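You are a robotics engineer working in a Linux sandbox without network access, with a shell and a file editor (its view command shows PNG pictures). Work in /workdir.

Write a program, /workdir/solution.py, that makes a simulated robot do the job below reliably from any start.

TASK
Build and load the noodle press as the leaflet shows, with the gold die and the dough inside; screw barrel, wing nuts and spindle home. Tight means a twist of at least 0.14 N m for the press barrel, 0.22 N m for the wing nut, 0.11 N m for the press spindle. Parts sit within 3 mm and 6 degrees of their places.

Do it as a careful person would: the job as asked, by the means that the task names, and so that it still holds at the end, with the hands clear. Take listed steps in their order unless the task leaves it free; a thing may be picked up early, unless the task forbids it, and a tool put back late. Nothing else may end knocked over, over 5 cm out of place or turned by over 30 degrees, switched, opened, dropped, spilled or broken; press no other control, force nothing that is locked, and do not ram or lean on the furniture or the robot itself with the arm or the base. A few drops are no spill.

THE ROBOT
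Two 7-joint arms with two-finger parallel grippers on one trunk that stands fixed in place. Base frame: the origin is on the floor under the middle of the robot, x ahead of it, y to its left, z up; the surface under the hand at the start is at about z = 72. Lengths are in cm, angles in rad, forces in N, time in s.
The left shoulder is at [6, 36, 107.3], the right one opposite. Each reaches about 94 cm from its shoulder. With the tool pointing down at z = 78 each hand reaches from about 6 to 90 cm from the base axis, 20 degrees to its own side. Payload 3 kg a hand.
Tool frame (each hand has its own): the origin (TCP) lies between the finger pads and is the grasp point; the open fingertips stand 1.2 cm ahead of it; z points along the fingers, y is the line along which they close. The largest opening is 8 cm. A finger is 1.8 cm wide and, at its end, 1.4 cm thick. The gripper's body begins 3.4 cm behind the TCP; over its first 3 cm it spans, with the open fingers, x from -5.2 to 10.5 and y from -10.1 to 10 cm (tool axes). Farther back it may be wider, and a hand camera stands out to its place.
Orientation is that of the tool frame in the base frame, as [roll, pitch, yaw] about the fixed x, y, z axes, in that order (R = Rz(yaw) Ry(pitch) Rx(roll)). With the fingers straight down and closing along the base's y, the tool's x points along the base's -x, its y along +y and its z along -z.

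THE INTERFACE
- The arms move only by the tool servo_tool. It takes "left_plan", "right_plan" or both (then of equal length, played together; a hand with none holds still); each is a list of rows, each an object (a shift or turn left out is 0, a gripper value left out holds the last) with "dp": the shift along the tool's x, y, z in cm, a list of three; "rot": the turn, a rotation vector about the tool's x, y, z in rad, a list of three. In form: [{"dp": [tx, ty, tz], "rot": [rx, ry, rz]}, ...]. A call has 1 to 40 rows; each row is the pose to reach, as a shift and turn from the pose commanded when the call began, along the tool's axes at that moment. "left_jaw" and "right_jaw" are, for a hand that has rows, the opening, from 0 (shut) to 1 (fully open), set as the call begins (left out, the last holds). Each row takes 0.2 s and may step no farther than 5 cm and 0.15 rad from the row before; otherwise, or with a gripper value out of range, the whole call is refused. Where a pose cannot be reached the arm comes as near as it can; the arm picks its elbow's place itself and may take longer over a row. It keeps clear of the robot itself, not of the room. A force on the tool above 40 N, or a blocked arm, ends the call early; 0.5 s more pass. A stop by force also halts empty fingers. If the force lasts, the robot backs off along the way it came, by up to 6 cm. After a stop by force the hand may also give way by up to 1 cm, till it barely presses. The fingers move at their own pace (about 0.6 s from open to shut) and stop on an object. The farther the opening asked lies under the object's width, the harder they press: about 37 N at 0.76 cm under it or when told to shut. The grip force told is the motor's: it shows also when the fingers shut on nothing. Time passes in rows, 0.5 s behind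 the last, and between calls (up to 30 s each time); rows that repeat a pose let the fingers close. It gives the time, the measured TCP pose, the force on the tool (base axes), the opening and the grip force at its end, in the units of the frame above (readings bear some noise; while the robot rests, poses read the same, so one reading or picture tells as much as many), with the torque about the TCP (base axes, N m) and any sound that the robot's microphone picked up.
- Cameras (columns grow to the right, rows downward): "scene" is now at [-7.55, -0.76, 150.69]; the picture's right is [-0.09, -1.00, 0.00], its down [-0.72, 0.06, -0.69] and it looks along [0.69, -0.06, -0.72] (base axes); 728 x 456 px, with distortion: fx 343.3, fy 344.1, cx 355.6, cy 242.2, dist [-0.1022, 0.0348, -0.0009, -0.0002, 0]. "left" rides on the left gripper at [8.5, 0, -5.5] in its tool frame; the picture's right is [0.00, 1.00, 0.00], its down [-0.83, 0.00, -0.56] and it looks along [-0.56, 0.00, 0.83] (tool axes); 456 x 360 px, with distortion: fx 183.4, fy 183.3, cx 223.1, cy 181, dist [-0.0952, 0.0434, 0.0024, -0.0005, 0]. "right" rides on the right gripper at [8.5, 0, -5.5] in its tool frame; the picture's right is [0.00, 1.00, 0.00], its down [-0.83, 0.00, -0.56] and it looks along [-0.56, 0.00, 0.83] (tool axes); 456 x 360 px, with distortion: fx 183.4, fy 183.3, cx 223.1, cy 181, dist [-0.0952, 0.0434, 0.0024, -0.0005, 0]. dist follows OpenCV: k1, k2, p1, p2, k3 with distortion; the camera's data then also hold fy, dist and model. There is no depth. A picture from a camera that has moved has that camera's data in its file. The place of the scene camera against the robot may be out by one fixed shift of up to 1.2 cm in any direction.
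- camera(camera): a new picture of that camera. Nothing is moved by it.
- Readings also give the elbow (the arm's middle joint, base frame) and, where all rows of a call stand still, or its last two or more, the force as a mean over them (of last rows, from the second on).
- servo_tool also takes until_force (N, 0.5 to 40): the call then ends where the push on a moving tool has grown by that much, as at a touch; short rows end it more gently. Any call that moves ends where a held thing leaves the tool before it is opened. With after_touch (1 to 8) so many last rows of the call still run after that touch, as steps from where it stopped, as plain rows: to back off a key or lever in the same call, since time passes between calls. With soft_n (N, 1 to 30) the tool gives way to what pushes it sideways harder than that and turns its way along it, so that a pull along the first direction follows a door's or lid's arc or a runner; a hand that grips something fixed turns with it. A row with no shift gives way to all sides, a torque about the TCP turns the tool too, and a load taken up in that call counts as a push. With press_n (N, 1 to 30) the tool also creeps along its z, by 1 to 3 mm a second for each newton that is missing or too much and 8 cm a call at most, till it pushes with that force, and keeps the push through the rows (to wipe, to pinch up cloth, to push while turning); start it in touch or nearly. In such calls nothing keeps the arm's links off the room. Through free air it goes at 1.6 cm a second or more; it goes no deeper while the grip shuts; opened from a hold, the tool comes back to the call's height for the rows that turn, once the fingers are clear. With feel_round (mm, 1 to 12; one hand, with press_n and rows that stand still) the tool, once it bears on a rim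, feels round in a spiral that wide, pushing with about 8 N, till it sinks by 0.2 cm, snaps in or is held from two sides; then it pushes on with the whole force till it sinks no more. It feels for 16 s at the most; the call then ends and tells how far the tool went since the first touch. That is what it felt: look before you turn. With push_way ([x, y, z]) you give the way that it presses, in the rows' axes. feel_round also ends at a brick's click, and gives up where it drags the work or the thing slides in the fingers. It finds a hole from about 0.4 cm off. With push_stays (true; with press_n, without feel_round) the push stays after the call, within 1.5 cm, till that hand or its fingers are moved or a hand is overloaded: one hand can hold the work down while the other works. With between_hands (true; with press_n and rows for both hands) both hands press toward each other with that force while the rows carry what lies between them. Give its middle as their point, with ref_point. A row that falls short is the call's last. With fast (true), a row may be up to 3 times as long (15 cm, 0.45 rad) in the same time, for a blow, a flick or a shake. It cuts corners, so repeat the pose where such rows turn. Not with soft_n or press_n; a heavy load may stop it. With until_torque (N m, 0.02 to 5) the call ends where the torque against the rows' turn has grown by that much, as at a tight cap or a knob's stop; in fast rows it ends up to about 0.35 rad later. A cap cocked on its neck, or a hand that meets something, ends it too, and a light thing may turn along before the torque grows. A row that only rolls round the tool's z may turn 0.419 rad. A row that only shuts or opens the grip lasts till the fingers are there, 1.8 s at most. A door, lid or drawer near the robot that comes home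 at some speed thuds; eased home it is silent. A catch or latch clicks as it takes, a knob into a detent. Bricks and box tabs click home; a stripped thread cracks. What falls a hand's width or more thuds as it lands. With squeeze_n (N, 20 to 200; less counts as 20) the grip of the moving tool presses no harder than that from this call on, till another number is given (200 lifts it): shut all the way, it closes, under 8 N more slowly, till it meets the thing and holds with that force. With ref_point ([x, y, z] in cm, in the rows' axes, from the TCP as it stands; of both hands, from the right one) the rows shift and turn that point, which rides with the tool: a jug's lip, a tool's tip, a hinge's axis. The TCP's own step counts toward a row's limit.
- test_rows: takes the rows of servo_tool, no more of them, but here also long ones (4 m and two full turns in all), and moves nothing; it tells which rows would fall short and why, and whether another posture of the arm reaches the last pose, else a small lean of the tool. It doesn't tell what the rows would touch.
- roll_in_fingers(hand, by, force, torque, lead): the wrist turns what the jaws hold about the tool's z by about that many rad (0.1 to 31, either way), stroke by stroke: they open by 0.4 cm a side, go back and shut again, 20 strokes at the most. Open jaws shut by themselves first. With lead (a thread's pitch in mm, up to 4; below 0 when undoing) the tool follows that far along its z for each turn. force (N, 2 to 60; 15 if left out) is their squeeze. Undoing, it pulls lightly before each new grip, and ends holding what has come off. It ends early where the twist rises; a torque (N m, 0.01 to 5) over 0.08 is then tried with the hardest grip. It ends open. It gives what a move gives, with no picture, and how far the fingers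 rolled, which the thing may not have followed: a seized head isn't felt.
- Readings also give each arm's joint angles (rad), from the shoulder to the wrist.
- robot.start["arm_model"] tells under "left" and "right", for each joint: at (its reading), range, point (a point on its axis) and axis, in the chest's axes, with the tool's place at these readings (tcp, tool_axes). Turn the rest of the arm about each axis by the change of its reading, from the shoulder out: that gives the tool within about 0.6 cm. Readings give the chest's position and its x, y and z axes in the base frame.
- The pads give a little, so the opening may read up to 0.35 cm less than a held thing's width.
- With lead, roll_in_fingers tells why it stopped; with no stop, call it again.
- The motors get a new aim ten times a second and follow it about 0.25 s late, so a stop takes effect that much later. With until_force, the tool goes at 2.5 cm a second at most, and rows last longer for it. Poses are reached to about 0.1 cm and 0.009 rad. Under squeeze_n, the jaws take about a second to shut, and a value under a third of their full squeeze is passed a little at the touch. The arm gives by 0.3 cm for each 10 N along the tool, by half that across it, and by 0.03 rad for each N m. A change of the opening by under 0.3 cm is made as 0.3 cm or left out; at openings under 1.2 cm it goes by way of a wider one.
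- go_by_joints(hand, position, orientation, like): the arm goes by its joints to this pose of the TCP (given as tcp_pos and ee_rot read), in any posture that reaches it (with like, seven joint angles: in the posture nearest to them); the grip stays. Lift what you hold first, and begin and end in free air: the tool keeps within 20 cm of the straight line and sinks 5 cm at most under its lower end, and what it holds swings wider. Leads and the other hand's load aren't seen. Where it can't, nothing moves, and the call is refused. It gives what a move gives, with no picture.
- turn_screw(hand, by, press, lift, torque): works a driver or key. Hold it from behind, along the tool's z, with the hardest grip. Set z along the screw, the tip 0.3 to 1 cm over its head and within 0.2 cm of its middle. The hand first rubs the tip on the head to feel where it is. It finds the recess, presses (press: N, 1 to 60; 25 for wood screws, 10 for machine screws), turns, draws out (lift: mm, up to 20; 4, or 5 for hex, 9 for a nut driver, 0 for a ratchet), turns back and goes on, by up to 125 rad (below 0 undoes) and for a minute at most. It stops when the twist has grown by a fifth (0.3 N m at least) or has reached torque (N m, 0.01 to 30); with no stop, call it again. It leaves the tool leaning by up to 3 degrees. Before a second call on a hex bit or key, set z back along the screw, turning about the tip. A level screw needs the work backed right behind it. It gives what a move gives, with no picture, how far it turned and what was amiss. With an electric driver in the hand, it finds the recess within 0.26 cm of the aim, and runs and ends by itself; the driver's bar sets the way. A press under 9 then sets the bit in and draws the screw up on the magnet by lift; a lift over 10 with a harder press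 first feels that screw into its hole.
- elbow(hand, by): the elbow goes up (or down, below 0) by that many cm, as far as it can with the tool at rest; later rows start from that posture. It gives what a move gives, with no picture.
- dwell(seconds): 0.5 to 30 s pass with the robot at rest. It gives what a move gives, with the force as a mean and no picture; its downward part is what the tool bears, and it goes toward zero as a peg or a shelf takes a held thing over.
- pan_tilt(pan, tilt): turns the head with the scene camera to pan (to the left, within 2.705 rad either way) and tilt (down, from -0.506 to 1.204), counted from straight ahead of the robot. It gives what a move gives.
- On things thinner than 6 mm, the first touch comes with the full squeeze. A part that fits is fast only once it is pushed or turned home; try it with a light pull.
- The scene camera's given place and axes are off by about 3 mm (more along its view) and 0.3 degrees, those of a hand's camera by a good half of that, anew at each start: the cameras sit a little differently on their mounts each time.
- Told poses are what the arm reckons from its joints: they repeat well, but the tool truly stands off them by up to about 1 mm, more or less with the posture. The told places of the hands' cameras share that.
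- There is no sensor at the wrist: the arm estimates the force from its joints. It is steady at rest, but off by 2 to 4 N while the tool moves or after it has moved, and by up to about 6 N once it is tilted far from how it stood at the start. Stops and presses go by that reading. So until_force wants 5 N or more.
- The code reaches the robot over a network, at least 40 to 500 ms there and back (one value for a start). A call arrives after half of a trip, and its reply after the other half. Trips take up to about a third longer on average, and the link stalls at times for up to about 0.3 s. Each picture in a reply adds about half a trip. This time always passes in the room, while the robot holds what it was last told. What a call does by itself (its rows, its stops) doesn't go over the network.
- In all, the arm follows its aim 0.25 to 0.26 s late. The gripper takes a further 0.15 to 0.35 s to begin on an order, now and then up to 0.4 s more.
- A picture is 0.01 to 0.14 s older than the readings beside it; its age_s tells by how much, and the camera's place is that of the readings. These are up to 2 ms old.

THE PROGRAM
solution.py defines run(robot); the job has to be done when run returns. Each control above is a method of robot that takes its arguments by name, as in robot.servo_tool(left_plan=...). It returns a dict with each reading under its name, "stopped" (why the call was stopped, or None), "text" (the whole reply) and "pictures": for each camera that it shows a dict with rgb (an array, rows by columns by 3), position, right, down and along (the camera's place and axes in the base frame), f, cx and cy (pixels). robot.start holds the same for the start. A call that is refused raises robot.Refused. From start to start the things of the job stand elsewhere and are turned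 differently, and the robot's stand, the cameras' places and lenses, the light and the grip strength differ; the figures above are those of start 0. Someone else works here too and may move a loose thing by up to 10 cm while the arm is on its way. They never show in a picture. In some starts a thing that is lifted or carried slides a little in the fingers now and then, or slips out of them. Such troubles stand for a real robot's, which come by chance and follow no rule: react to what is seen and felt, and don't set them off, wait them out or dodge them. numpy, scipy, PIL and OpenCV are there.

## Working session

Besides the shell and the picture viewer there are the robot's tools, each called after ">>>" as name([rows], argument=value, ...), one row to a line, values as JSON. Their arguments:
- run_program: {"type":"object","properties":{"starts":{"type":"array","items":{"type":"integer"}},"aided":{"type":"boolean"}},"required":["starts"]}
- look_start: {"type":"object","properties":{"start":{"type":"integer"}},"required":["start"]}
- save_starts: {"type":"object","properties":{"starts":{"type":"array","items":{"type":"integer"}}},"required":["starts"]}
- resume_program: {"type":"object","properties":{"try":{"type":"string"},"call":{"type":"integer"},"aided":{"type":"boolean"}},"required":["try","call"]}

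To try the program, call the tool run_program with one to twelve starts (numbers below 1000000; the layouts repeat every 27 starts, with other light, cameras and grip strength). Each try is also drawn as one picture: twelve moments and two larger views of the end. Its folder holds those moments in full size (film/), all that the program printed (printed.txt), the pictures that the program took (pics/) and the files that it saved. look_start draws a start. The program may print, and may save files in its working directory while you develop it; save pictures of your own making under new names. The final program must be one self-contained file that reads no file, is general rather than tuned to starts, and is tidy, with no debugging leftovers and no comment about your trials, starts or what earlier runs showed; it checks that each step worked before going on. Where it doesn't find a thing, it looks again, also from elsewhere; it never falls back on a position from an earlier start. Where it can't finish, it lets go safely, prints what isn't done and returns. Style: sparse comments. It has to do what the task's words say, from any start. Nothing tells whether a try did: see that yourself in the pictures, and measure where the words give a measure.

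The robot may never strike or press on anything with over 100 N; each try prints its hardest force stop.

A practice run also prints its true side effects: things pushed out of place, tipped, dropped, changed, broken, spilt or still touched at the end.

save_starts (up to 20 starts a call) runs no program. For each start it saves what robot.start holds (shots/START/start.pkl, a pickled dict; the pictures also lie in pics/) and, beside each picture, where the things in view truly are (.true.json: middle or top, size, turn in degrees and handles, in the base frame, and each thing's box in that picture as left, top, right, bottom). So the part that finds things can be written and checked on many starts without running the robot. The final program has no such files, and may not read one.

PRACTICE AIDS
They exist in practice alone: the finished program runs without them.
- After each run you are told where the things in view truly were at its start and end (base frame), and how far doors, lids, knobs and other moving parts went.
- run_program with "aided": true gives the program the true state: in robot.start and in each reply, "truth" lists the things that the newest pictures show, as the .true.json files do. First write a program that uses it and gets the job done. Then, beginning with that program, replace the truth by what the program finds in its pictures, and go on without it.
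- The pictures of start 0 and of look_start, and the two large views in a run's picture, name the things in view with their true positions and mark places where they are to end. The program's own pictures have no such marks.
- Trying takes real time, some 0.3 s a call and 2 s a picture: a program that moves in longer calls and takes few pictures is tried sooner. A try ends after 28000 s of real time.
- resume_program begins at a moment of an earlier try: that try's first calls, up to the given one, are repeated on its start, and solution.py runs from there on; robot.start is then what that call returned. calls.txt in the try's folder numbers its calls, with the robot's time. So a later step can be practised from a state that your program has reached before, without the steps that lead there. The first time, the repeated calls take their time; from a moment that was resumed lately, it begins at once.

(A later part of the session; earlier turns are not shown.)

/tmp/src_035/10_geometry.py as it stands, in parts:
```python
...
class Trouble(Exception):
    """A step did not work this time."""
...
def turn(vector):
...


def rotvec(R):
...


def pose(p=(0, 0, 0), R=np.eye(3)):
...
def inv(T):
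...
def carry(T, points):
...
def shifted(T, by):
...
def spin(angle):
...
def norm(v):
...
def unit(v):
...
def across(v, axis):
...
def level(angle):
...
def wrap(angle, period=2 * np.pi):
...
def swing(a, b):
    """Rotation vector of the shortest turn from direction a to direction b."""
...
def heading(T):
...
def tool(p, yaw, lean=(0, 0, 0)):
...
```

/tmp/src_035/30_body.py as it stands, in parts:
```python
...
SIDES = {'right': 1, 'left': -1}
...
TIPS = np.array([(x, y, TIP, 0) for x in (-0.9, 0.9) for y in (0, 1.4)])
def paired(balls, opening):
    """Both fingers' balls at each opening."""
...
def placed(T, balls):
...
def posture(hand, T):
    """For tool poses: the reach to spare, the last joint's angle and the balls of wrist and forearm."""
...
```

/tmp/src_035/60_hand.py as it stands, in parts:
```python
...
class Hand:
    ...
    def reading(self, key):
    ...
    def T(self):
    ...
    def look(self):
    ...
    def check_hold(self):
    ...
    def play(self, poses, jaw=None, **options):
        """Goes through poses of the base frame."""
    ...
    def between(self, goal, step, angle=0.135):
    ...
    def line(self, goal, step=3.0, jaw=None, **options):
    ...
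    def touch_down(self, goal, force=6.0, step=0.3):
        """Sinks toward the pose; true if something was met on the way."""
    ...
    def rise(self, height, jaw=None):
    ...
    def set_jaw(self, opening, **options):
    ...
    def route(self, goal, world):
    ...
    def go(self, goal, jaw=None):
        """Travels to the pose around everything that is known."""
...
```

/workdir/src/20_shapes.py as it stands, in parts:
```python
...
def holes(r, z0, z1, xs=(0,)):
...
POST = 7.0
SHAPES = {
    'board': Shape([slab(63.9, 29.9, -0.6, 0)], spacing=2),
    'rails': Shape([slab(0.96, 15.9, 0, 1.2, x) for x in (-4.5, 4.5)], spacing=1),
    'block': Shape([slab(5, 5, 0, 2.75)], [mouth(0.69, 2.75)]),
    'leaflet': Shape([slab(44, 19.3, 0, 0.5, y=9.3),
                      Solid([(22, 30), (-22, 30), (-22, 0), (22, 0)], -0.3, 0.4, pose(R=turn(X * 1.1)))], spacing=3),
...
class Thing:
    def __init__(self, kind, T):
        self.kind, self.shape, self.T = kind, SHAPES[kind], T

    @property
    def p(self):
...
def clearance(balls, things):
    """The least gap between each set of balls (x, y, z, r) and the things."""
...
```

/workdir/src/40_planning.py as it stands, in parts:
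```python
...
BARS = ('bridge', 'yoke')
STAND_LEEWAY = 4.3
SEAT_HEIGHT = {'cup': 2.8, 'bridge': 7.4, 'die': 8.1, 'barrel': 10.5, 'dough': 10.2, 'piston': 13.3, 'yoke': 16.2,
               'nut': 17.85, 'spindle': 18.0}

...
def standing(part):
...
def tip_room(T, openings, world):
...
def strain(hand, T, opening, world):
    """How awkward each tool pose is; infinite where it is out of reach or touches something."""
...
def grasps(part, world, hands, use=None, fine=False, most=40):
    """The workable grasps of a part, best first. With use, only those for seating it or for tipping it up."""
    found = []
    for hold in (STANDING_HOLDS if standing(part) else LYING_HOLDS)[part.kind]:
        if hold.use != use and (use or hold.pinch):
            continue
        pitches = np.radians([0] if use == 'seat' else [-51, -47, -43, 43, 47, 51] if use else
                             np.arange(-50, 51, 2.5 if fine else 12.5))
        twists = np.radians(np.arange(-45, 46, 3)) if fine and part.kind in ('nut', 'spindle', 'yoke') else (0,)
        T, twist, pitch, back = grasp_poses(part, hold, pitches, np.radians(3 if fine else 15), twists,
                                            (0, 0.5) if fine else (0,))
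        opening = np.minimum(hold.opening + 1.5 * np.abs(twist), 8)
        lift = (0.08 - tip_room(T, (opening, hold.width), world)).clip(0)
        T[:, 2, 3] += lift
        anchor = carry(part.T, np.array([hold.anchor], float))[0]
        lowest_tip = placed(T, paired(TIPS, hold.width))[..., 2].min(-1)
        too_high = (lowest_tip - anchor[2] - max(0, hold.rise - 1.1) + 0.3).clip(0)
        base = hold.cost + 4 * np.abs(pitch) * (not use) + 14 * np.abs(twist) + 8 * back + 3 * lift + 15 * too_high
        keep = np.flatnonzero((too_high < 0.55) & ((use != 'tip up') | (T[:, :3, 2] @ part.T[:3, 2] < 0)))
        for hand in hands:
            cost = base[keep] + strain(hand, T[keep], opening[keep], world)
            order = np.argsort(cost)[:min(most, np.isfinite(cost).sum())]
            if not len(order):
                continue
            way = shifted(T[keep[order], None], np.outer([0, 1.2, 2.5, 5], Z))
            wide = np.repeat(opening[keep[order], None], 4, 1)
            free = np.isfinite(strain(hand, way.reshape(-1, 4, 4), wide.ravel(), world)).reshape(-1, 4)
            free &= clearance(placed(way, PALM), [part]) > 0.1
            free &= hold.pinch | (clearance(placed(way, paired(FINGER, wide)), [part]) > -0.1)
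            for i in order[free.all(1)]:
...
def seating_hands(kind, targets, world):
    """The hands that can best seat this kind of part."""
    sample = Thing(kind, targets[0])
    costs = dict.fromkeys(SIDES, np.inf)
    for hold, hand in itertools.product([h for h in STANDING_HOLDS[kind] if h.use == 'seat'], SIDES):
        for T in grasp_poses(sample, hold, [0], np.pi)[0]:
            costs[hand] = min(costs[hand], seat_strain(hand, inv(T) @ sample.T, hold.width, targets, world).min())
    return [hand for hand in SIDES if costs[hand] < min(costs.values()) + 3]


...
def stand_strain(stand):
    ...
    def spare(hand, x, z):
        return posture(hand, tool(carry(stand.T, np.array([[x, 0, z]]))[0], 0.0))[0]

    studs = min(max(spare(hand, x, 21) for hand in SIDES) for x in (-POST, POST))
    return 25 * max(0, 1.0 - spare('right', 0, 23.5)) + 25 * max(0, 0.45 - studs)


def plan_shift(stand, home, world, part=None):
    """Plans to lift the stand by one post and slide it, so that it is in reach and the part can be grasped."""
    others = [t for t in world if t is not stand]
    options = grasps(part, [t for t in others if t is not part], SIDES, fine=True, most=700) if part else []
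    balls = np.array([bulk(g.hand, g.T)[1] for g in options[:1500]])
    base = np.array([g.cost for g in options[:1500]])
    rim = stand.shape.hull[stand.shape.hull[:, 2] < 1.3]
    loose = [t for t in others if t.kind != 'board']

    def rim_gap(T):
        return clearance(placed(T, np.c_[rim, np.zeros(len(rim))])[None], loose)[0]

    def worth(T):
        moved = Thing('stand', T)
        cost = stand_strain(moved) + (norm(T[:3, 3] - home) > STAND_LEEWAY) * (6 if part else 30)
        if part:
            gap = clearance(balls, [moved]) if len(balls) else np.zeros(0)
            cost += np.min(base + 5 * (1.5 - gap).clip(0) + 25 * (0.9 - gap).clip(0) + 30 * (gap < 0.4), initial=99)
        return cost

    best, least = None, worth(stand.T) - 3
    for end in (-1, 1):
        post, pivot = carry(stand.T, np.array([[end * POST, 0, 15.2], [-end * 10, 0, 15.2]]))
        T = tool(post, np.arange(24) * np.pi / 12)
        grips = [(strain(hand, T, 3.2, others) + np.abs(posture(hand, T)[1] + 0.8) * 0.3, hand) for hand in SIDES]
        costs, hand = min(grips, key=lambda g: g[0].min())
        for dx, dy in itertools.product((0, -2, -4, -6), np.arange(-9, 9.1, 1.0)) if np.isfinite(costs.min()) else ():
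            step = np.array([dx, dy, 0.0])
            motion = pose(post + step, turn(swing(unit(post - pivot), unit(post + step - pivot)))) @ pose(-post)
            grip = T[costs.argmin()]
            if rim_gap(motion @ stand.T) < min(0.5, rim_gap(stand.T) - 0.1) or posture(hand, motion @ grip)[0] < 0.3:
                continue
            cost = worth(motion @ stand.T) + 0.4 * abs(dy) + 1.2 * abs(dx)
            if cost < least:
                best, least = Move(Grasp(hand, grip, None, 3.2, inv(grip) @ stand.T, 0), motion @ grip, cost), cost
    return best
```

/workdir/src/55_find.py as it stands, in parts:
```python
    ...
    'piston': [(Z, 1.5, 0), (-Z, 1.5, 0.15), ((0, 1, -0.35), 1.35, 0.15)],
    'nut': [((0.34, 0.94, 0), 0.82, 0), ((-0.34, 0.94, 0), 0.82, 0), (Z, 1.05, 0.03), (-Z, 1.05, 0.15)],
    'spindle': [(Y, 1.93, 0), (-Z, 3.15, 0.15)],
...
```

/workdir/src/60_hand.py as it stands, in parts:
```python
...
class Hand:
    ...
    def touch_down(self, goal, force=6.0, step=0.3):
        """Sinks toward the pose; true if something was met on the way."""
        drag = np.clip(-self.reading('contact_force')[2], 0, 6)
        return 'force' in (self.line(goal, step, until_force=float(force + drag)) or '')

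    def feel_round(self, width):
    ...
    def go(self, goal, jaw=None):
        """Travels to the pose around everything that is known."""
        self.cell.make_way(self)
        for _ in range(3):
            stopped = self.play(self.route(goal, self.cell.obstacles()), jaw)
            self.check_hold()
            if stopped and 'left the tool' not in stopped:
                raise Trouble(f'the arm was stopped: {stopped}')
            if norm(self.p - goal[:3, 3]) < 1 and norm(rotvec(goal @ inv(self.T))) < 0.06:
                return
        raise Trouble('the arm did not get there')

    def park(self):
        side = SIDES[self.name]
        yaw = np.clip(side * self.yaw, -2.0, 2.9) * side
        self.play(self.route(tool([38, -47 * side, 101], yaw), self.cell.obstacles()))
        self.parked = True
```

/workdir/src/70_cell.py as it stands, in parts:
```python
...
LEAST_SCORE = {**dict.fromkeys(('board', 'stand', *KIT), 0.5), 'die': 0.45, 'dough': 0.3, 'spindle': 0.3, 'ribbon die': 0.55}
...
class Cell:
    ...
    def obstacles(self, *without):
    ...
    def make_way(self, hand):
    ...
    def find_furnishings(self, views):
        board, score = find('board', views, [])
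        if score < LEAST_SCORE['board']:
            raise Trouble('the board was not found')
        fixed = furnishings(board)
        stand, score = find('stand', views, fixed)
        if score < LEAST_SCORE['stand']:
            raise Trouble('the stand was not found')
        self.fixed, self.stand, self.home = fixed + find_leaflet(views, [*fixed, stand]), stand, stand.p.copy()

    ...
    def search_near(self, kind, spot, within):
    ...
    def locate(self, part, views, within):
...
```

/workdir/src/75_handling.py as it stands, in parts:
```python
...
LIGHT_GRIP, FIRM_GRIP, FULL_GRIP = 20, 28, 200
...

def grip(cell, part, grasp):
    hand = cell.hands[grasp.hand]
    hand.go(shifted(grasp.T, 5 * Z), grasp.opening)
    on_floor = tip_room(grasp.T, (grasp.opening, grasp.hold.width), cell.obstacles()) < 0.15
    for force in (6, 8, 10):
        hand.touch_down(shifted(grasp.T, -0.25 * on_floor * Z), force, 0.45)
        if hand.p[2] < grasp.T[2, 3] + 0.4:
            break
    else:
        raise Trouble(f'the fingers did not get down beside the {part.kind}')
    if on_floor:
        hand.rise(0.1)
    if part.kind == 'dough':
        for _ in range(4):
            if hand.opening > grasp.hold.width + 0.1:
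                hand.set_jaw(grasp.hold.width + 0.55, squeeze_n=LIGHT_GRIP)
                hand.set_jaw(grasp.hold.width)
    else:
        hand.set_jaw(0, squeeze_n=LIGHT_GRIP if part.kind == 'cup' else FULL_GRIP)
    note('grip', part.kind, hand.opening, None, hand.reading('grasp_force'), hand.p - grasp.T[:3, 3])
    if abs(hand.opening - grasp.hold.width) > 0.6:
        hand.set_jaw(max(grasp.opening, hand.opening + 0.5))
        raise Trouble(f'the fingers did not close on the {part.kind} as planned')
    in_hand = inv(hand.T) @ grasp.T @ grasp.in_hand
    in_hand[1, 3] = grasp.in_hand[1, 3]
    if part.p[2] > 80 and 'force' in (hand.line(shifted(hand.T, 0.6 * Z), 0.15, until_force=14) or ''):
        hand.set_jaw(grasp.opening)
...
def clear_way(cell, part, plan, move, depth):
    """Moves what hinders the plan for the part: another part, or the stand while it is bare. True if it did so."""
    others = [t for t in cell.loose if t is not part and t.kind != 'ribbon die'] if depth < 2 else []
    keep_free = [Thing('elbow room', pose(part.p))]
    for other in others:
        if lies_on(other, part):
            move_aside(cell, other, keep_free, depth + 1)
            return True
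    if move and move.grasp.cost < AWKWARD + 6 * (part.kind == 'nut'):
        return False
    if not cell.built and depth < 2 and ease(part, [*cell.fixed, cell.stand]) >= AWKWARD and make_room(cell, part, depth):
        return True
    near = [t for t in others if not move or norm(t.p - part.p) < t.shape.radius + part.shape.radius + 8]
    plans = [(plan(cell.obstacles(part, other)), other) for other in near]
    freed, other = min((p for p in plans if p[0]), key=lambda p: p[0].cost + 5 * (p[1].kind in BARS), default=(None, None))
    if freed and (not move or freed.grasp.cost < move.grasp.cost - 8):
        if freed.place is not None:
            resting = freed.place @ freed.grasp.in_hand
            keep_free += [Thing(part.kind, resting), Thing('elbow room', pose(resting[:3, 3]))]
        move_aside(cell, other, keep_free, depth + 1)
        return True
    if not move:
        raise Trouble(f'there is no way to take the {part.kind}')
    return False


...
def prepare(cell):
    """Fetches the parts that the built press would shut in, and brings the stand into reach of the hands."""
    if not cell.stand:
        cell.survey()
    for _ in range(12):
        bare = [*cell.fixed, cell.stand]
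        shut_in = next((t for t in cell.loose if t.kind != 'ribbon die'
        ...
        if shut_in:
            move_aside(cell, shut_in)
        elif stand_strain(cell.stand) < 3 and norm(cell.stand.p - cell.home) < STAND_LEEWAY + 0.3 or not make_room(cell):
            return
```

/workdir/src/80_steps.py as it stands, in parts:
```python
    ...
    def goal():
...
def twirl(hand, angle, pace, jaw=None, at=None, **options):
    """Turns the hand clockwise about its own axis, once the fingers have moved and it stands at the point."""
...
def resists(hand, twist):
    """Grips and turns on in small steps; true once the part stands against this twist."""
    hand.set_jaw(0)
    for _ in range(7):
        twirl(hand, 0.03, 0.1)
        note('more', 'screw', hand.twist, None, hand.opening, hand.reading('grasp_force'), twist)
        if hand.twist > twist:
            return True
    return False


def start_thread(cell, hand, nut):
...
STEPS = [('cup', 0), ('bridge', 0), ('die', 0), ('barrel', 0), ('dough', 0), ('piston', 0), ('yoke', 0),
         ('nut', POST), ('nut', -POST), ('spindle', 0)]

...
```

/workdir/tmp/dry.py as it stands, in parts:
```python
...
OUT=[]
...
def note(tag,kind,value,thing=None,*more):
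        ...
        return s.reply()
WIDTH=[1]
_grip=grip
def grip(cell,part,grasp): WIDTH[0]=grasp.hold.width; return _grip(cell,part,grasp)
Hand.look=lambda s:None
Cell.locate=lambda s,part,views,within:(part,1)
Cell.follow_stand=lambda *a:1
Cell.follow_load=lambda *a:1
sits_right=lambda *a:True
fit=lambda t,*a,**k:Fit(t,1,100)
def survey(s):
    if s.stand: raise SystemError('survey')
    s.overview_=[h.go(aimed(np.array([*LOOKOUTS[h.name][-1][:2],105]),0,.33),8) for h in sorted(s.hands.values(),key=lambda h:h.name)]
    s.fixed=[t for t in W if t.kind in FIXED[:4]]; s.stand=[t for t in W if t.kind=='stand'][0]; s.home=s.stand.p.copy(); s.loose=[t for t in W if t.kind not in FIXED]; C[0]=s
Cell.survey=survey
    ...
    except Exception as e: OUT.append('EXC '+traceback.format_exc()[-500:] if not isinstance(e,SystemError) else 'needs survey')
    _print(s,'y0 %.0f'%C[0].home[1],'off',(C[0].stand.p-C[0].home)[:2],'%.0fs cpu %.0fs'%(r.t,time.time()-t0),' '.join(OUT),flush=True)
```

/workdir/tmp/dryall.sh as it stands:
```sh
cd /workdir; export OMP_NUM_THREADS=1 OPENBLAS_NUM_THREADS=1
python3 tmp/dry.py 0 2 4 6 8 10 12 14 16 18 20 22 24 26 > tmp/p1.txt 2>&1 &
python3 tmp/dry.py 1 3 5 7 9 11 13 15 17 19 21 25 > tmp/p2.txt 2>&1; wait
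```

```bash
cd /workdir; cp -r src src_036; python3 - <<'E'
import re
def sub(f,a,b,n=1):
    s=open(f).read(); assert s.count(a)>=1,(f,a); 
    if n==1: assert s.count(a)==1,(f,a,s.count(a))
    open(f,'w').write(s.replace(a,b))
H='src/60_hand.py'
sub(H,'''        """Sinks toward the pose; true if something was met on the way."""
        drag = np.clip(-self.reading('contact_force')[2], 0, 6)
        return 'force' in (self.line(goal, step, until_force=float(force + drag)) or '')
''','''        """Sinks toward the pose, slowly at the end; true if something was met on the way."""
        drag = np.clip(-self.reading('contact_force')[2], 0, 6)
        poses = self.between(goal, step)
        if self.p[2] > goal[2, 3] + 1:
            poses = np.concatenate([self.between(shifted(goal, 0.6 * Z), step), shifted(goal, np.outer([0.4, 0.25, 0.12, 0], Z))])
        return 'force' in (self.play(poses, until_force=float(force + drag)) or '')
''')
sub(H,'''        self.cell.make_way(self)
        for _ in range(3):
            stopped = self.play(self.route(goal, self.cell.obstacles()), jaw)
            self.check_hold()
            if stopped and 'left the tool' not in stopped:
                raise Trouble(f'the arm was stopped: {stopped}')
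            if norm(self.p - goal[:3, 3]) < 1 and norm(rotvec(goal @ inv(self.T))) < 0.06:
                return
        raise Trouble('the arm did not get there')

    def park(self):
        side = SIDES[self.name]
        yaw = np.clip(side * self.yaw, -2.0, 2.9) * side
        self.play(self.route(tool([38, -47 * side, 101], yaw), self.cell.obstacles()))
        self.parked = True
''','''        self.cell.make_way(self)
        for attempt in range(3):
            if attempt == 2 or self.is_wound_up():
                self.unwind()
            stopped = self.play(self.route(goal, self.cell.obstacles()), jaw)
            self.check_hold()
            if stopped and 'left the tool' not in stopped:
                raise Trouble(f'the arm was stopped: {stopped}')
            if norm(self.p - goal[:3, 3]) < 1 and norm(rotvec(goal @ inv(self.T))) < 0.06 and not self.is_wound_up():
                return self.lift_elbow()
        raise Trouble('the arm did not get there')

    def lift_elbow(self):
        """Keeps the elbow at the top, where the model of the arm has it."""
        joints = self.reading('joint angles')
        if abs(np.sin(joints[1]) * np.sin(joints[2])) > 0.17:
            self.cell.reply = self.cell.robot.elbow(hand=self.name, by=30)
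            note('elbow', self.name, joints[2], None, self.reading('joint angles')[2])

    def is_wound_up(self):
        joints = self.reading('joint angles')
        return abs(joints[2]) > 1.5 or abs(joints[4]) > 2.5

    def unwind(self):
        """Takes up the arm's usual posture, well away from the work."""
        note('unwind', self.name, 0, None, self.reading('joint angles'))
        self.draw_back(52, 36, 104)
        self.cell.reply = self.cell.robot.go_by_joints(
            hand=self.name, position=list(self.reading('tcp_pos')), orientation=list(self.reading('ee_rot')),
            like=[0, -0.2, 0, 2.4, 0, 1, float(posture(self.name, self.T)[1])])

    def draw_back(self, x, outward, z):
        side = SIDES[self.name]
        yaw = np.clip(side * self.yaw, -1.7, 2.9) * side
        self.play(self.route(tool([x, -outward * side, z], yaw), self.cell.obstacles()))

    def park(self):
        self.draw_back(38, 47, 101)
        self.parked = True
''')
P='src/40_planning.py'
sub(P,"if fine and part.kind in ('nut', 'spindle', 'yoke') else (0,)","if fine and part.kind in ('nut', 'spindle') else (0,)")
sub(P,'''3 * lift + 15 * too_high
''','''3 * lift + 15 * too_high
        for failed in part.failed_grasps:
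            base = base + 7 * (np.abs(T[:, :3, 1] @ failed[:3, 1]) > 0.93) * (T[:, :3, 2] @ failed[:3, 2] > 0.95) * (
                norm(T[:, :3, 3] - failed[:3, 3]) < 1.5)
''')
sub('src/20_shapes.py',"        self.kind, self.shape, self.T = kind, SHAPES[kind], T\n","        self.kind, self.shape, self.T = kind, SHAPES[kind], T\n        self.failed_grasps = []\n")
sub(P,'''    return [hand for hand in SIDES if costs[hand] < min(costs.values()) + 3]
''','''    if not np.isfinite(min(costs.values())):
        raise Trouble(f'no hand reaches the place of the {kind}')
    return [hand for hand in SIDES if costs[hand] < min(costs.values()) + 3]
''')
sub(P,'''        return posture(hand, tool(carry(stand.T, np.array([[x, 0, z]]))[0], 0.0))[0]

    studs = min(max(spare(hand, x, 21) for hand in SIDES) for x in (-POST, POST))
    return 25 * max(0, 1.0 - spare('right', 0, 23.5)) + 25 * max(0, 0.45 - studs)
''','''        return posture(hand, tool(carry(stand.T @ spin(np.array([0, -STAND_CREEP])), np.array([[x, 0, z]]))[:, 0], 0.0))[0]

    studs = min(np.max([spare(hand, x, 21) for hand in SIDES], 0).min() for x in (-POST, POST))
    return 25 * max(0, 1.0 - spare('right', 0, 23.5)[0]) + 25 * max(0, 0.45 - studs)


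def displacement(T, home):
    """How far the stand is from its home, as a share of what is allowed."""
    turned = wrap(heading(T) - heading(home), np.pi) - STAND_CREEP / 2
    return max(norm((T - home)[:3, 3]) / STAND_LEEWAY, abs(turned) / 0.33)
''')
sub(P,"STAND_LEEWAY = 4.3\n","STAND_LEEWAY = 4.3\nSTAND_CREEP = 0.13  # how far the stand may turn along when the barrel is tightened\n")
sub(P,'''    rim = stand.shape.hull[stand.shape.hull[:, 2] < 1.3]
    loose = [t for t in others if t.kind != 'board']

    def rim_gap(T):
        return clearance(placed(T, np.c_[rim, np.zeros(len(rim))])[None], loose)[0]
''','''    points = np.vstack([carry(t.T, t.shape.hull) for t in others if t.kind != 'board'])

    def gap_around(T):
        return clearance(np.c_[points, np.zeros(len(points))], [Thing('stand', T)])

    def slide(post, pivot, step):
        return pose(post + step, turn(swing(unit(post - pivot), unit(post + step - pivot)))) @ pose(-post)
''')
sub(P,"(norm(T[:3, 3] - home) > STAND_LEEWAY) * (6 if part else 30)","(displacement(T, home) > 1) * (6 if part else 30)")
sub(P,'''            step = np.array([dx, dy, 0.0])
            motion = pose(post + step, turn(swing(unit(post - pivot), unit(post + step - pivot)))) @ pose(-post)
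            grip = T[costs.argmin()]
            if rim_gap(motion @ stand.T) < min(0.5, rim_gap(stand.T) - 0.1) or posture(hand, motion @ grip)[0] < 0.3:
                continue
''','''            grip, (halfway, motion) = T[costs.argmin()], (slide(post, pivot, share * np.array([dx, dy, 0])) for share in (0.5, 1))
            if posture(hand, motion @ grip)[0] < 0.3 or min(gap_around(m @ stand.T) for m in (halfway, motion)) < least_gap:
                continue
''')
sub(P,"    best, least = None, worth(stand.T) - 3\n","    best, least, least_gap = None, worth(stand.T) - 3, min(0.6, gap_around(stand.T) - 0.1)\n")
open(P,'a').write('''
def plan_drag(bar, world):
    """Plans to draw a bar nearer with a fingertip in one of its end holes. Returns the hand and where it starts and ends."""
    best, least = None, np.inf
    yaw, slope, side = (a.ravel() for a in np.meshgrid(np.arange(24) * np.pi / 12, np.arange(0.4, 0.9, 0.1), (-0.3, 0, 0.3)))
    for hand, end, veer in itertools.product(SIDES, (-POST, POST), np.arange(-0.9, 1, 0.15)):
        hole = carry(bar.T, np.array([[end, 0, 0.55]]))[0]
        inward = np.arctan2(-36 * SIDES[hand] - hole[1], 6 - hole[0])
        start = tool(hole, yaw, np.cross(Z, level(inward + side)) * slope[:, None])
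        tips = placed(start, paired(TIPS, 0.0))[..., :3]
        heights = np.sort(tips[..., 2], 1)
        start[:, :3, 3] += hole - tips[np.arange(len(tips)), tips[..., 2].argmin(1)]
        steps = np.outer([0, 2, 4, 6.5], level(inward + veer))
        cost = sum(strain(hand, shifted(start, step), 0.0, world) for step in (*steps, 4 * Z))
        cost += 10 * (0.7 - heights[:, 1] + heights[:, 0]).clip(0) + 3 * abs(veer) + 3 * slope
        cost += 20 * (0.3 - clearance(np.c_[hole + steps, np.full(4, 1.9)], [t for t in world if t.kind != 'board'])).clip(0)
        if cost.min() < least:
            best, least = (hand, start[cost.argmin()], shifted(start[cost.argmin()], steps[-1])), cost.min()
    return best

''')
F='src/55_find.py'
sub(F,"(Z, 1.05, 0.03), (-Z, 1.05, 0.15)],","((0, 0.84, -0.545), 0.7, 0.03),\n            (Z, 1.05, 0.03), (-Z, 1.05, 0.15)],")
C='src/70_cell.py'
sub(C,"stand, stand.p.copy()","stand, stand.T.copy()")
G='src/75_handling.py'
sub(G,"norm(cell.stand.p - cell.home) < STAND_LEEWAY + 0.3","displacement(cell.stand.T, cell.home) < 1.07")
sub(G,'''def grip(cell, part, grasp):
    hand = cell.hands[grasp.hand]
    hand.go(shifted(grasp.T, 5 * Z), grasp.opening)
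    on_floor = tip_room(grasp.T, (grasp.opening, grasp.hold.width), cell.obstacles()) < 0.15
    for force in (6, 8, 10):
        hand.touch_down(shifted(grasp.T, -0.25 * on_floor * Z), force, 0.45)
        if hand.p[2] < grasp.T[2, 3] + 0.4:
            break
    else:
        raise Trouble(f'the fingers did not get down beside the {part.kind}')
    if on_floor:
        hand.rise(0.1)
    if part.kind == 'dough':
        for _ in range(4):
            if hand.opening > grasp.hold.width + 0.1:
                hand.set_jaw(grasp.hold.width + 0.55, squeeze_n=LIGHT_GRIP)
                hand.set_jaw(grasp.hold.width)
    else:
''','''def pinch_dough(hand, standing_up):
    """Closes a little farther each time, till the fingers just bear on the dough; a bigger step would dent it."""
    for width in np.arange(2.92, 2.2, -0.055):
        hand.set_jaw(3.5, squeeze_n=LIGHT_GRIP)
        hand.set_jaw(width)
        force = hand.reading('grasp_force')
        hand.set_jaw(None)
        note('pinch', 'dough', width, None, hand.opening, force, hand.reading('grasp_force'))
        if min(force, hand.reading('grasp_force')) > 0.5 and abs(hand.opening - width) < 0.1:
            if width < 2.85 or not standing_up:
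                return
            hand.line(hand.T @ spin(0.22), jaw=3.5)
    raise Trouble('the fingers did not feel the dough')


def grip(cell, part, grasp):
    hand = cell.hands[grasp.hand]
    part.failed_grasps.append(grasp.T)
    hand.go(shifted(grasp.T, 5 * Z), grasp.opening)
    for force in (6, 8, 10):
        touched = hand.touch_down(grasp.T, force, 0.45)
        if hand.p[2] < grasp.T[2, 3] + 0.4:
            break
    else:
        raise Trouble(f'the fingers did not get down beside the {part.kind}')
    if touched and tip_room(grasp.T, (grasp.opening, grasp.hold.width), cell.obstacles()) < 0.3:
        hand.rise(0.1)
    if part.kind == 'dough':
        pinch_dough(hand, standing(part))
    else:
''')
sub(G,'''    if not move:
        raise Trouble(f'there is no way to take the {part.kind}')
    return False
''','''    if not move and not (part.kind in BARS and drag_nearer(cell, part)):
        raise Trouble(f'there is no way to take the {part.kind}')
    return not move


def drag_nearer(cell, bar):
    plan = plan_drag(bar, cell.obstacles(bar))
    if plan is None:
        return False
    hand = cell.hands[plan[0]]
    hand.go(shifted(plan[1], 4 * Z), 0)
    thing, score = cell.locate(bar, [hand.look()], 2.5)
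    note('drag', bar.kind, score, thing)
    if score >= LEAST_SCORE[bar.kind]:
        bar.T = thing.T
        _, start, end = plan_drag(bar, cell.obstacles(bar)) or plan
        hand.go(shifted(start, 2 * Z))
        hand.touch_down(shifted(start, -0.7 * Z), 6, 0.2)
        note('hook', bar.kind, hand.p[2] - start[2, 3], None, hand.reading('contact_force'))
        hand.line(shifted(end, (hand.p[2] - start[2, 3]) * Z), 0.4, press_n=8, push_way=list(map(float, -hand.T[2, :3])))
        note('hooked', bar.kind, hand.p[2] - start[2, 3], None, hand.reading('contact_force'))
        hand.rise(5)
    cell.loose.remove(bar)
    if not cell.search_near(bar.kind, bar.p, 10):
        cell.survey()
    return True
''')
S='src/80_steps.py'
sub(S,'''    hand.set_jaw(0)
    for _ in range(7):
        twirl(hand, 0.03, 0.1)
        note('more', 'screw', hand.twist, None, hand.opening, hand.reading('grasp_force'), twist)
        if hand.twist > twist:
            return True
''','''    hand.set_jaw(0)
    before = -np.inf
    for _ in range(7):
        twirl(hand, 0.03, 0.1)
        note('more', 'screw', hand.twist, None, hand.opening, hand.reading('grasp_force'), twist)
        if hand.twist > twist or min(hand.twist, before) > twist - 0.09:
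            return True
        before = hand.twist
''')
sub(S,"('nut', POST), ('nut', -POST)","('nut', -POST), ('nut', POST)")
sub('tmp/dry.py',"s.home=s.stand.p.copy()","s.home=s.stand.T.copy()")
sub('tmp/dry.py',"C[0].home[1],'off',(C[0].stand.p-C[0].home)[:2]","C[0].home[1,3],'off',(C[0].stand.p-C[0].home[:3,3])[:2],'%.0fdeg'%np.degrees(heading(C[0].stand.T)-heading(C[0].home))")
sub('tmp/dry.py',"_grip=grip\n","_grip=grip\ndef pinch_dough(hand,s): hand.set_jaw(2.78)\n")
E
cat tmp/data.py | head -20; cat tmp/truthcell.py | tail -12; tail -c 300 src/40_planning.py | cat -A | tail -4; head -c 200 src/50_view.py
```

```text
exec(open('/workdir/tmp/lib.py').read())
def load(start,run='032'):
    L=pickle.load(open(f'/workdir/runs/{run}_start{start}/log.pkl','rb'))
    for e in L: e['pic']['rgb']=cv2.imdecode(e['pic']['png'],1)
    return L
def all_truth(L):
    seen=[]
    for e in L:
        for t in e['truth']:
            if (t['name'] in NAMES or 'leaflet' in t['name']) and not any(o['name']==t['name'] and (t['name']!='wing nut' or np.allclose(o['centre'],t['centre'],atol=1)) for o in seen): seen.append(t)
    return seen
def sheet(ims,cols,path='/workdir/tmp/v.png'):
    h=max(i.shape[0] for i in ims); w=max(i.shape[1] for i in ims)
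    rows=-(-len(ims)//cols); S=np.zeros((rows*h,cols*w,3),np.uint8)
    for k,i in enumerate(ims): S[k//cols*h:k//cols*h+i.shape[0],k%cols*w:k%cols*w+i.shape[1]]=i
    cv2.imwrite(path,S[...,::-1])

def views_of(L):
    lens={h:Lens() for h in SIDES}
    V=[View(e['pic'],e['T'],e['opening'],lens[e['hand']]) for e in L]
                R=turn(np.cross(Z,o)*tl)@R
        W.append(Thing(k,pose(c,R)))
    return W

def truth_cell(robot):
    cell=Cell(robot); L=list(tl(robot.start))
    for n,h in cell.hands.items():
        calibrate([View(robot.start['pictures'][n],h.T,h.opening,h.lens)])
    W=from_truth(L); DEV['truth']=L
    cell.fixed=[t for t in W if t.kind in FIXED[:4]]; cell.stand=[t for t in W if t.kind=='stand'][0]; cell.home=cell.stand.p.copy()
    cell.loose=[t for t in W if t.kind not in FIXED]
    return cell
        if cost.min() < least:$
            best, least = (hand, start[cost.argmin()], shifted(start[cost.argmin()], steps[-1])), cost.min()$
    return best$
$
# ---------------------------------------------------------------- pictures

# log(R/G), log(G/B) and log brightness, and their spreads, once the board has been scaled to BOARD_RGB
BOARD_RGB = np.arra
```

```bash
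cd /workdir; sed -i 's/failed_grasps/tried_grasps/; s/for failed in part/for tried in part/; s/@ failed\[:3, 1\]/@ tried[:3, 1]/; s/@ failed\[:3, 2\]/@ tried[:3, 2]/; s/- failed\[:3, 3\]/- tried[:3, 3]/' src/*.py; sed -i 's/cell.home=cell.stand.p.copy()/cell.home=cell.stand.T.copy()/' tmp/truthcell.py; cat >> tmp/dry.py <<'E'
E
python3 - <<'E'
s=open('/workdir/tmp/dry.py').read()
s=s.replace("WIDTH=[1]\n","""WIDTH=[1]
def drag_nearer(cell,bar):
    pl=plan_drag(bar,cell.obstacles(bar)); OUT.append('DRAG %s'%(pl and (pl[0],pl[1][:3,3],pl[1][:3,2],pl[1][:3,0],pl[2][:3,3]),))
    if not pl: return False
    h=cell.hands[pl[0]]; h.go(shifted(pl[1],4*Z),0); h.go(shifted(pl[1],2*Z)); h.line(pl[2]); h.rise(5)
    hole=min(carry(bar.T,np.array([[-7,0,0],[7,0,0.]])),key=lambda p:norm(p-pl[1][:3,3])); d=pl[2][:3,3]-pl[1][:3,3]; piv=bar.p-(hole-bar.p)*.6
    bar.T=pose(hole+d,turn(swing(unit(across(hole-piv,Z)),unit(across(hole+d-piv,Z)))))@pose(-hole)@bar.T; bar.T=pose([*bar.p[:2],73.2])@spin(heading(bar.T)); return True
""")
open('/workdir/tmp/dry.py','w').write(s)
E
bash tmp/dryall.sh; sort -n tmp/p1.txt tmp/p2.txt | cut -c1-520
```

```text
0 y0 2 off [-1.3 -2. ] -6deg 739s cpu 6s die(87,12):l9>(66,21) SHIFT[-2. -2.] cup(61,2):r1 bridge(82,24):l0 die(66,21):l1 barrel(66,-31):r1>(66,-26) barrel(66,-26):r2 [2.3] dough(86,-14):r4>(75,-21) dough(75,-21):r0 piston(75,-12):r3>(72,-15) piston(72,-15):r2 yoke(73,24):l0 nut(65,14):r15>(64,15) nut(64,15):l0 [5.2] nut(56,16):l20>(66,6) nut(67,6):r0 [5.2] spindle(88,-30):r10>(74,-24) spindle(74,-24):r4>(82,-24) spindle(82,-24):r0 [5.3] !!The press is built and loaded.
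1 y0 -3 off [-1.  -2.9] 8deg 782s cpu 11s SHIFT[-2. -3.] nut(89,6):l24>(63,2) reach-1.3 cup(59,-30):r1 bridge(82,18):l7>(63,-20) bridge(63,-20):r0 die(67,6):r1 barrel(87,-36):r3>(75,-25) barrel(75,-25):r2 [2.3] dough(56,-14):r0 piston(59,-8):r2 yoke(64,18):l2>(68,9) yoke(68,9):r0 nut(68,-8):r7>(62,-10) nut(62,-10):l14>(61,-10) nut(62,-10):r0 [5.3] nut(63,1):l14>(64,0) nut(64,-0):r0 [5.2] spindle(72,-33):r1>(71,-30) spindle(71,-31):r4>(82,-29) spindle(82,-29):r0 [5.3] !!The press is built and loaded.
2 y0 -3 off [-2.2  1.8] -15deg 702s cpu 14s SHIFT[-4.  2.] nut(87,-9):r20>(62,-23) cup(85,-35):r4 bridge(64,15):r4 die(64,14):r1 barrel(74,-32):r2 [2.3] dough(57,-30):r1>(62,-31) dough(62,-31):r0 piston(57,-16):r1>(61,-16) piston(60,-16):r2 yoke(80,18):l0 nut(63,-1):r4>(63,-0) nut(63,-0):l15>(63,-0) nut(63,-0):l0 [5.2] nut(62,-23):r16>(61,-24) nut(62,-23):r0 [5.3] spindle(91,-16):r15>(82,-29) spindle(82,-29):r0 [5.2] !!The press is built and loaded.
3 y0 -3 off [0. 0.] 0deg 692s cpu 5s cup(68,-26):r1 bridge(82,18):l0 die(65,16):r7 barrel(56,-27):r1>(63,-28) barrel(63,-28):r2 [2.2] dough(85,-39):r4 piston(61,-36):r1>(62,-31) piston(62,-31):r2 yoke(67,14):r8>(62,6) yoke(63,9):r0 nut(62,-4):r7>(62,3) nut(62,3):r15>(61,3) nut(62,3):l0 [5.3] nut(68,-11):r12>(64,-22) nut(63,-22):r16>(63,-22) nut(63,-22):r0 [5.3] spindle(61,-12):r4>(82,-29) spindle(82,-29):r0 [5.2] !!The press is built and loaded.
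4 y0 -8 off [-1.4  1. ] 5deg 797s cpu 22s SHIFT[-0. -4.] barrel(89,-12):r13>(66,-20) SHIFT[-2.  5.] nut(87,-4):r24>(62,-31) cup(71,-41):r1>(67,-36) cup(67,-36):r1 barrel(66,-20):r3>(79,-25) bridge(82,14):l15>(66,-20) bridge(66,-20):r0 die(62,0):r2 barrel(79,-25):r2 [2.2] dough(73,-32):r0 piston(57,-26):r1>(61,-24) piston(60,-24):r2 yoke(66,5):r0 nut(60,-16):r6>(62,-23) nut(62,-22):r15>(61,-23) nut(62,-23):r0 [5.2] nut(62,-31):r16>(62,-32) nut(62,-31):r0 [5.3] spindle(62,-9):r1>(63,-9) spindle(63,-9):r4>(82,-34) spi
5 y0 -8 off [-0.9 -3.9] 9deg 767s cpu 9s SHIFT[-2. -4.] cup(89,-13):r14>(75,-33) cup(75,-33):r1 bridge(82,14):l15>(64,-17) bridge(64,-17):r0 die(87,14):l7>(66,-18) die(66,-18):r1 barrel(60,-1):r2 [2.3] dough(61,-11):r0 piston(69,-24):r2 yoke(63,10):r4>(67,-30) yoke(67,-30):r0 nut(67,-0):l11>(63,6) nut(63,7):r15>(63,7) nut(63,7):r0 [5.3] nut(76,15):l6>(64,11) nut(64,11):r14>(65,11) nut(66,11):r0 [5.2] spindle(85,-45):r4>(82,-34) spindle(82,-34):r0 [5.2] !!The press is built and loaded.
6 y0 -3 off [0. 0.] 0deg 670s cpu 5s cup(67,-18):r1 bridge(82,18):l0 die(69,12):r4 barrel(76,-18):r2 [2.2] dough(65,-39):r0 piston(75,-30):r2 yoke(64,16):l4>(62,-7) yoke(62,-7):r0 nut(64,6):r4>(62,6) nut(62,6):r17>(61,6) nut(62,6):l0 [5.3] nut(59,-36):r19>(62,-33) nut(62,-32):r0 [5.3] spindle(86,-24):r9>(74,-27) spindle(75,-29):r4>(82,-29) spindle(82,-29):r0 [5.2] !!The press is built and loaded.
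7 y0 -8 off [-0.9 -3.9] 9deg 727s cpu 11s SHIFT[-2. -4.] nut(90,-9):r27>(63,-25) cup(64,-41):r1>(64,-36) cup(64,-36):r1 bridge(82,14):l14>(64,-15) bridge(64,-15):r0 die(63,-4):r1 barrel(85,-24):r6 [2.3] dough(58,-31):r0 piston(57,-20):r1>(60,-20) piston(60,-20):r2 yoke(65,4):r0 nut(56,8):l19>(63,2) nut(64,2):r0 [5.3] nut(63,-25):r24>(61,-26) nut(62,-25):r0 [5.2] spindle(76,-37):r1>(63,-36) spindle(63,-36):r5>(82,-34) spindle(82,-34):r0 [5.2] !!The press is built and loaded.
8 y0 2 off [-1.3 -2. ] -6deg 687s cpu 12s nut(70,1):r15>(62,1) SHIFT[-2. -2.] cup(70,-26):r1 bridge(82,24):l0 die(73,22):l1 barrel(61,-25):r2 [2.3] dough(85,-36):r3 piston(62,-12):r2 DRAG ('left', array([90.7, 21.7, 74.3]), array([ 0.6,  0.1, -0.8]), array([ 0.8, -0.3,  0.5]), array([84.6, 23.8, 74.3])) yoke(87,16):l9>(66,14) yoke(66,14):l0 nut(62,2):l0 [5.2] nut(75,-16):r24>(65,-4) nut(66,-4):r0 [5.2] spindle(85,-15):r12>(73,-24) spindle(75,-26):r4>(82,-24) spindle(82,-24):r0 [5.3] !!The press is built and loaded.
9 y0 -3 off [0. 0.] 0deg 672s cpu 4s cup(60,-10):r1 bridge(83,17):l8 die(69,12):r4 barrel(89,-34):r5>(76,-22) barrel(76,-22):r2 [2.2] dough(58,-31):r0 piston(68,-14):r2 yoke(65,16):r2 nut(71,18):l5>(62,16) nut(62,16):l17>(65,4) nut(66,4):l0 [5.3] nut(72,-31):r2>(68,-32) nut(68,-32):r14>(68,-32) nut(68,-32):r0 [5.3] spindle(80,-38):r1>(74,-29) spindle(74,-29):r4>(82,-29) spindle(82,-29):r0 [5.2] !!The press is built and loaded.
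10 y0 -3 off [0. 0.] 0deg 847s cpu 30s cup(61,-29):r1 bridge(82,18):l0 die(68,-0):r3 barrel(90,-33):r5>(76,-20) barrel(76,-20):r2 [2.2] dough(61,-10):r0 piston(69,-34):r2 yoke(69,17):l3>(62,-7) yoke(62,-7):r0 nut(64,6):r8>(61,10) nut(60,10):l16>(65,4) nut(66,4):l0 [5.3] nut(59,-36):r6>(62,-32) nut(62,-32):r1>(62,-32) nut(62,-32):r1>(62,-32) nut(62,-32):r1>(62,-32) nut(62,-32):r1>(62,-32) nut(62,-32):r1>(62,-32) nut(62,-32):r1>(62,-32) nut(62,-32):r1>(62,-32) nut(62,-32):r1>(62,-32) !!nut: the nut could not be taken
11 y0 -3 off [-2.1 -2.7] 16deg 731s cpu 8s SHIFT[-4. -3.] die(87,4):l12>(66,-10) barrel(89,-15):r10>(64,-17) cup(71,-30):r1 bridge(82,18):l0 die(66,-10):r1 barrel(64,-17):r2 [2.2] dough(58,-23):r0 piston(76,-21):r2 yoke(73,18):l2 nut(69,11):r19>(62,14) nut(62,14):r0 [5.3] nut(82,-20):r13>(62,-19) nut(62,-19):l14>(61,-19) nut(62,-19):r0 [5.2] spindle(69,-23):r1>(62,-23) spindle(62,-23):r5>(82,-29) spindle(82,-29):r0 [5.2] !!The press is built and loaded.
12 y0 -13 off [0. 0.] 0deg 681s cpu 6s cup(57,-14):r1>(64,-12) cup(64,-12):r1 bridge(82,8):l17>(64,-21) bridge(66,-23):r0 die(63,-1):r1 barrel(75,-53):r2 [2.3] dough(60,-28):r0 piston(79,-29):r2 yoke(69,8):r8 nut(68,-15):r12>(63,-28) nut(62,-27):r16>(61,-28) nut(62,-27):r0 [5.2] nut(59,-6):l15>(60,-6) nut(60,-6):r0 [5.2] spindle(85,-50):r4>(76,-42) spindle(76,-42):r4>(82,-39) spindle(82,-39):r0 [5.3] !!The press is built and loaded.
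13 y0 -3 off [0. 0.] 0deg 717s cpu 5s cup(73,-34):r1 bridge(80,17):l18>(65,-0) bridge(64,-0):r0 die(89,15):l11>(62,-12) die(62,-12):r1 barrel(63,-40):r2 [2.2] dough(81,-34):r0 piston(66,-15):r2 yoke(66,18):l1>(63,9) yoke(63,9):r0 nut(64,-5):l16>(60,-5) nut(61,-6):l0 [5.3] nut(76,-24):r5>(75,-28) nut(75,-28):r15>(74,-28) nut(75,-28):r0 [5.3] spindle(62,-27):r0>(64,-27) spindle(64,-28):r4>(82,-29) spindle(82,-29):r0 [5.2] !!The press is built and loaded.
14 y0 -3 off [0. 0.] 0deg 697s cpu 8s cup(58,-36):r2>(63,-29) cup(63,-29):r1 bridge(82,18):l0 die(63,7):r1 barrel(71,-25):r2 [2.2] dough(74,-32):r0 piston(63,-21):r2 yoke(73,18):l1>(63,9) yoke(63,9):r0 nut(67,-0):l9>(62,4) nut(62,4):r15>(61,4) nut(62,4):l0 [5.3] nut(56,-11):l19>(59,-12) nut(60,-12):r0 [5.3] spindle(91,-36):r16>(67,-30) spindle(66,-32):r4>(82,-29) spindle(82,-29):r0 [5.2] !!The press is built and loaded.
15 y0 -3 off [-2.2  1.8] -15deg 724s cpu 11s SHIFT[-4.  2.] spindle(88,-9):r13>(73,-26) cup(69,-37):r1>(67,-31) cup(67,-31):r1 bridge(82,18):l0 yoke(66,12):l7>(63,-14) die(64,14):r1 barrel(84,-22):r5 [2.3] dough(72,-20):r0 piston(84,-42):r3 yoke(63,-16):r0 nut(65,6):r4>(62,6) nut(62,6):l16>(60,6) nut(60,6):l0 [5.2] nut(78,-32):r6>(62,-31) nut(62,-31):r13>(61,-31) nut(62,-31):r0 [5.3] spindle(75,-25):r4>(82,-29) spindle(82,-29):r0 [5.2] !!The press is built and loaded.
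16 y0 -8 off [-0. -2.] 0deg 710s cpu 8s SHIFT[-0. -2.] cup(65,-38):r1 bridge(82,14):l9>(63,-4) bridge(63,-4):r0 die(64,9):r1 barrel(80,-39):r2 [2.2] dough(68,-16):r0 piston(75,-33):r2 yoke(73,14):l1>(62,5) yoke(62,5):r0 nut(69,7):r16>(62,9) nut(62,9):r0 [5.2] nut(69,-23):r4>(69,-24) nut(70,-24):r17>(66,-8) nut(67,-8):r0 [5.3] spindle(89,-43):r8>(67,-34) spindle(67,-34):r4>(82,-34) spindle(82,-34):r0 [5.3] !!The press is built and loaded.
17 y0 -8 off [-0. -2.] 0deg 694s cpu 5s SHIFT[-0. -2.] cup(64,-31):r1 bridge(82,14):l13>(66,-1) bridge(66,-1):r0 die(66,3):r1 barrel(69,-40):r2 [2.2] dough(61,-16):r0 piston(76,-27):r2 yoke(64,11):r2 nut(68,-9):l15>(64,-18) nut(64,-18):r0 [5.2] nut(77,-32):r5>(74,-33) nut(74,-33):r15>(73,-33) nut(74,-33):r0 [5.3] spindle(86,-29):r9>(70,-32) spindle(70,-34):r4>(82,-34) spindle(82,-34):r0 [5.3] !!The press is built and loaded.
18 y0 -3 off [0. 0.] 0deg 841s cpu 40s cup(68,-30):r1 bridge(82,18):l0 die(64,1):r1 barrel(86,-21):r2>(75,-23) barrel(75,-23):r2 [2.2] dough(66,-23):r0 piston(87,-36):r3>(75,-26) piston(75,-26):r2 yoke(73,18):l1>(62,10) yoke(62,10):r0 nut(68,9):r15>(62,11) nut(62,12):l0 [5.3] nut(56,-22):r6>(62,-22) nut(62,-22):r1>(62,-22) nut(62,-22):r1>(62,-22) nut(62,-22):r1>(62,-22) nut(62,-22):r1>(62,-22) nut(62,-22):r1>(62,-22) nut(62,-22):r1>(62,-22) nut(62,-22):r1>(62,-22) nut(62,-22):r1>(62,-22) !!nut: the nut could not be
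19 y0 -3 off [-1.1  0.9] -7deg 692s cpu 15s SHIFT[-2.  1.] nut(87,-12):r20>(69,-33) cup(82,-24):r1 bridge(82,18):l0 die(67,-1):r5 barrel(80,-39):r2 [2.3] dough(70,-43):r0 piston(65,-8):r2 yoke(73,18):l0 nut(90,12):l25>(78,19) nut(79,19):l17>(64,1) nut(64,1):l0 [5.2] nut(68,-32):r15>(73,-22) nut(73,-22):r0 [5.2] spindle(63,-17):r1>(64,-17) spindle(64,-17):r4>(82,-29) spindle(82,-29):r0 [5.3] !!The press is built and loaded.
20 y0 -3 off [0. 0.] 0deg 726s cpu 8s cup(82,-37):r1>(74,-31) cup(74,-31):r1 bridge(82,18):l0 yoke(63,14):r7>(74,-27) die(64,14):r1 barrel(56,-6):r1>(63,-3) barrel(63,-3):r2 [2.2] dough(64,-10):r0 piston(89,-23):r7>(68,-16) piston(68,-16):r2 yoke(76,-25):r1 nut(76,12):l20>(70,18) nut(70,19):r16>(66,17) nut(67,17):l0 [5.3] nut(70,-22):r19>(66,-7) nut(67,-7):r0 [5.3] spindle(62,-32):r1>(64,-32) spindle(64,-32):r4>(82,-29) spindle(82,-29):r0 [5.2] !!The press is built and loaded.
21 y0 -3 off [-0.8 -3.9] 10deg 813s cpu 37s cup(79,-18):r1>(75,-26) SHIFT[-2. -7.] spindle(87,-7):r12>(64,-0) SHIFT[0. 3.] cup(75,-26):r1 bridge(82,18):l19>(63,-26) bridge(63,-26):r0 die(66,13):r3 barrel(66,-7):r2 [2.3] dough(67,-14):r0 piston(89,-33):r6>(75,-29) piston(75,-29):r2 yoke(73,18):l8>(66,13) yoke(66,13):r0 nut(64,8):l8>(63,13) nut(63,13):r16>(63,13) nut(63,13):r0 [5.2] nut(63,-15):r5>(62,-20) nut(62,-20):r16>(61,-21) nut(62,-20):r0 [5.3] spindle(64,-0):r4>(82,-29) spindle(82,-29):r0 [5.3] !!The press is
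22 y0 2 off [-1.3 -2. ] -6deg 700s cpu 6s SHIFT[-2. -2.] nut(69,8):r14>(61,11) cup(79,-32):r1>(72,-26) cup(72,-26):r1 bridge(82,24):l0 die(63,16):r1 barrel(70,-18):r2 [2.3] dough(59,-12):r0 piston(61,-28):r2 yoke(64,23):l2 nut(60,11):l16>(65,5) nut(66,5):l0 [5.2] nut(66,-8):r10>(65,-17) nut(64,-17):r16>(65,-4) nut(66,-4):r0 [5.2] spindle(88,-26):r5>(75,-23) spindle(75,-23):r4>(82,-24) spindle(82,-24):r0 [5.3] !!The press is built and loaded.
24 y0 -8 off [-1.1 -1.9] 8deg 738s cpu 14s SHIFT[-2. -2.] nut(86,-8):r22>(64,3) cup(65,-39):r1 bridge(82,14):l19>(64,-12) bridge(64,-12):r1 die(70,11):l3>(64,-2) die(64,-2):r1 barrel(73,-26):r2 [2.3] dough(61,-8):r0 piston(71,-40):r2 yoke(63,11):r0 nut(64,4):r4>(62,4) nut(62,4):r15>(61,4) nut(62,4):r0 [5.3] nut(62,-16):l15>(63,-17) nut(63,-17):r0 [5.3] spindle(82,-43):r4>(66,-36) spindle(64,-37):r4>(82,-34) spindle(82,-34):r0 [5.3] !!The press is built and loaded.
25 y0 -3 off [0. 0.] 0deg 713s cpu 7s cup(62,-28):r1 bridge(82,18):l0 die(65,16):r6 barrel(72,-28):r2 [2.2] dough(72,-39):r13>(73,-32) dough(74,-32):r0 piston(88,-36):r3>(75,-31) piston(75,-31):r2 yoke(63,19):l8>(62,-5) yoke(63,-7):r0 nut(64,6):r4>(62,6) nut(62,6):r16>(61,6) nut(62,6):l0 [5.3] nut(73,-16):r15>(66,-7) nut(67,-7):r0 [5.3] spindle(82,-16):r1>(77,-20) spindle(77,-17):r4>(82,-29) spindle(82,-29):r0 [5.2] !!The press is built and loaded.
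26 y0 -8 off [-0. -4.] 0deg 761s cpu 8s SHIFT[-0. -4.] dough(88,-11):r8>(67,-12) cup(58,-40):r1 bridge(82,14):l11>(62,-24) bridge(62,-24):r0 die(66,8):r1 barrel(87,-39):r3>(74,-36) barrel(74,-36):r2 [2.3] dough(67,-12):r0 piston(57,-2):r1>(61,-2) piston(60,-2):r2 yoke(73,14):l2>(63,-11) yoke(63,-11):r0 nut(68,0):l28>(66,1) nut(67,1):r0 [5.3] nut(59,4):l15>(63,1) nut(63,1):r0 [5.2] spindle(76,-48):r1>(68,-37) spindle(68,-37):r4>(82,-34) spindle(82,-34):r0 [5.3] !!The press is built and loaded.
```

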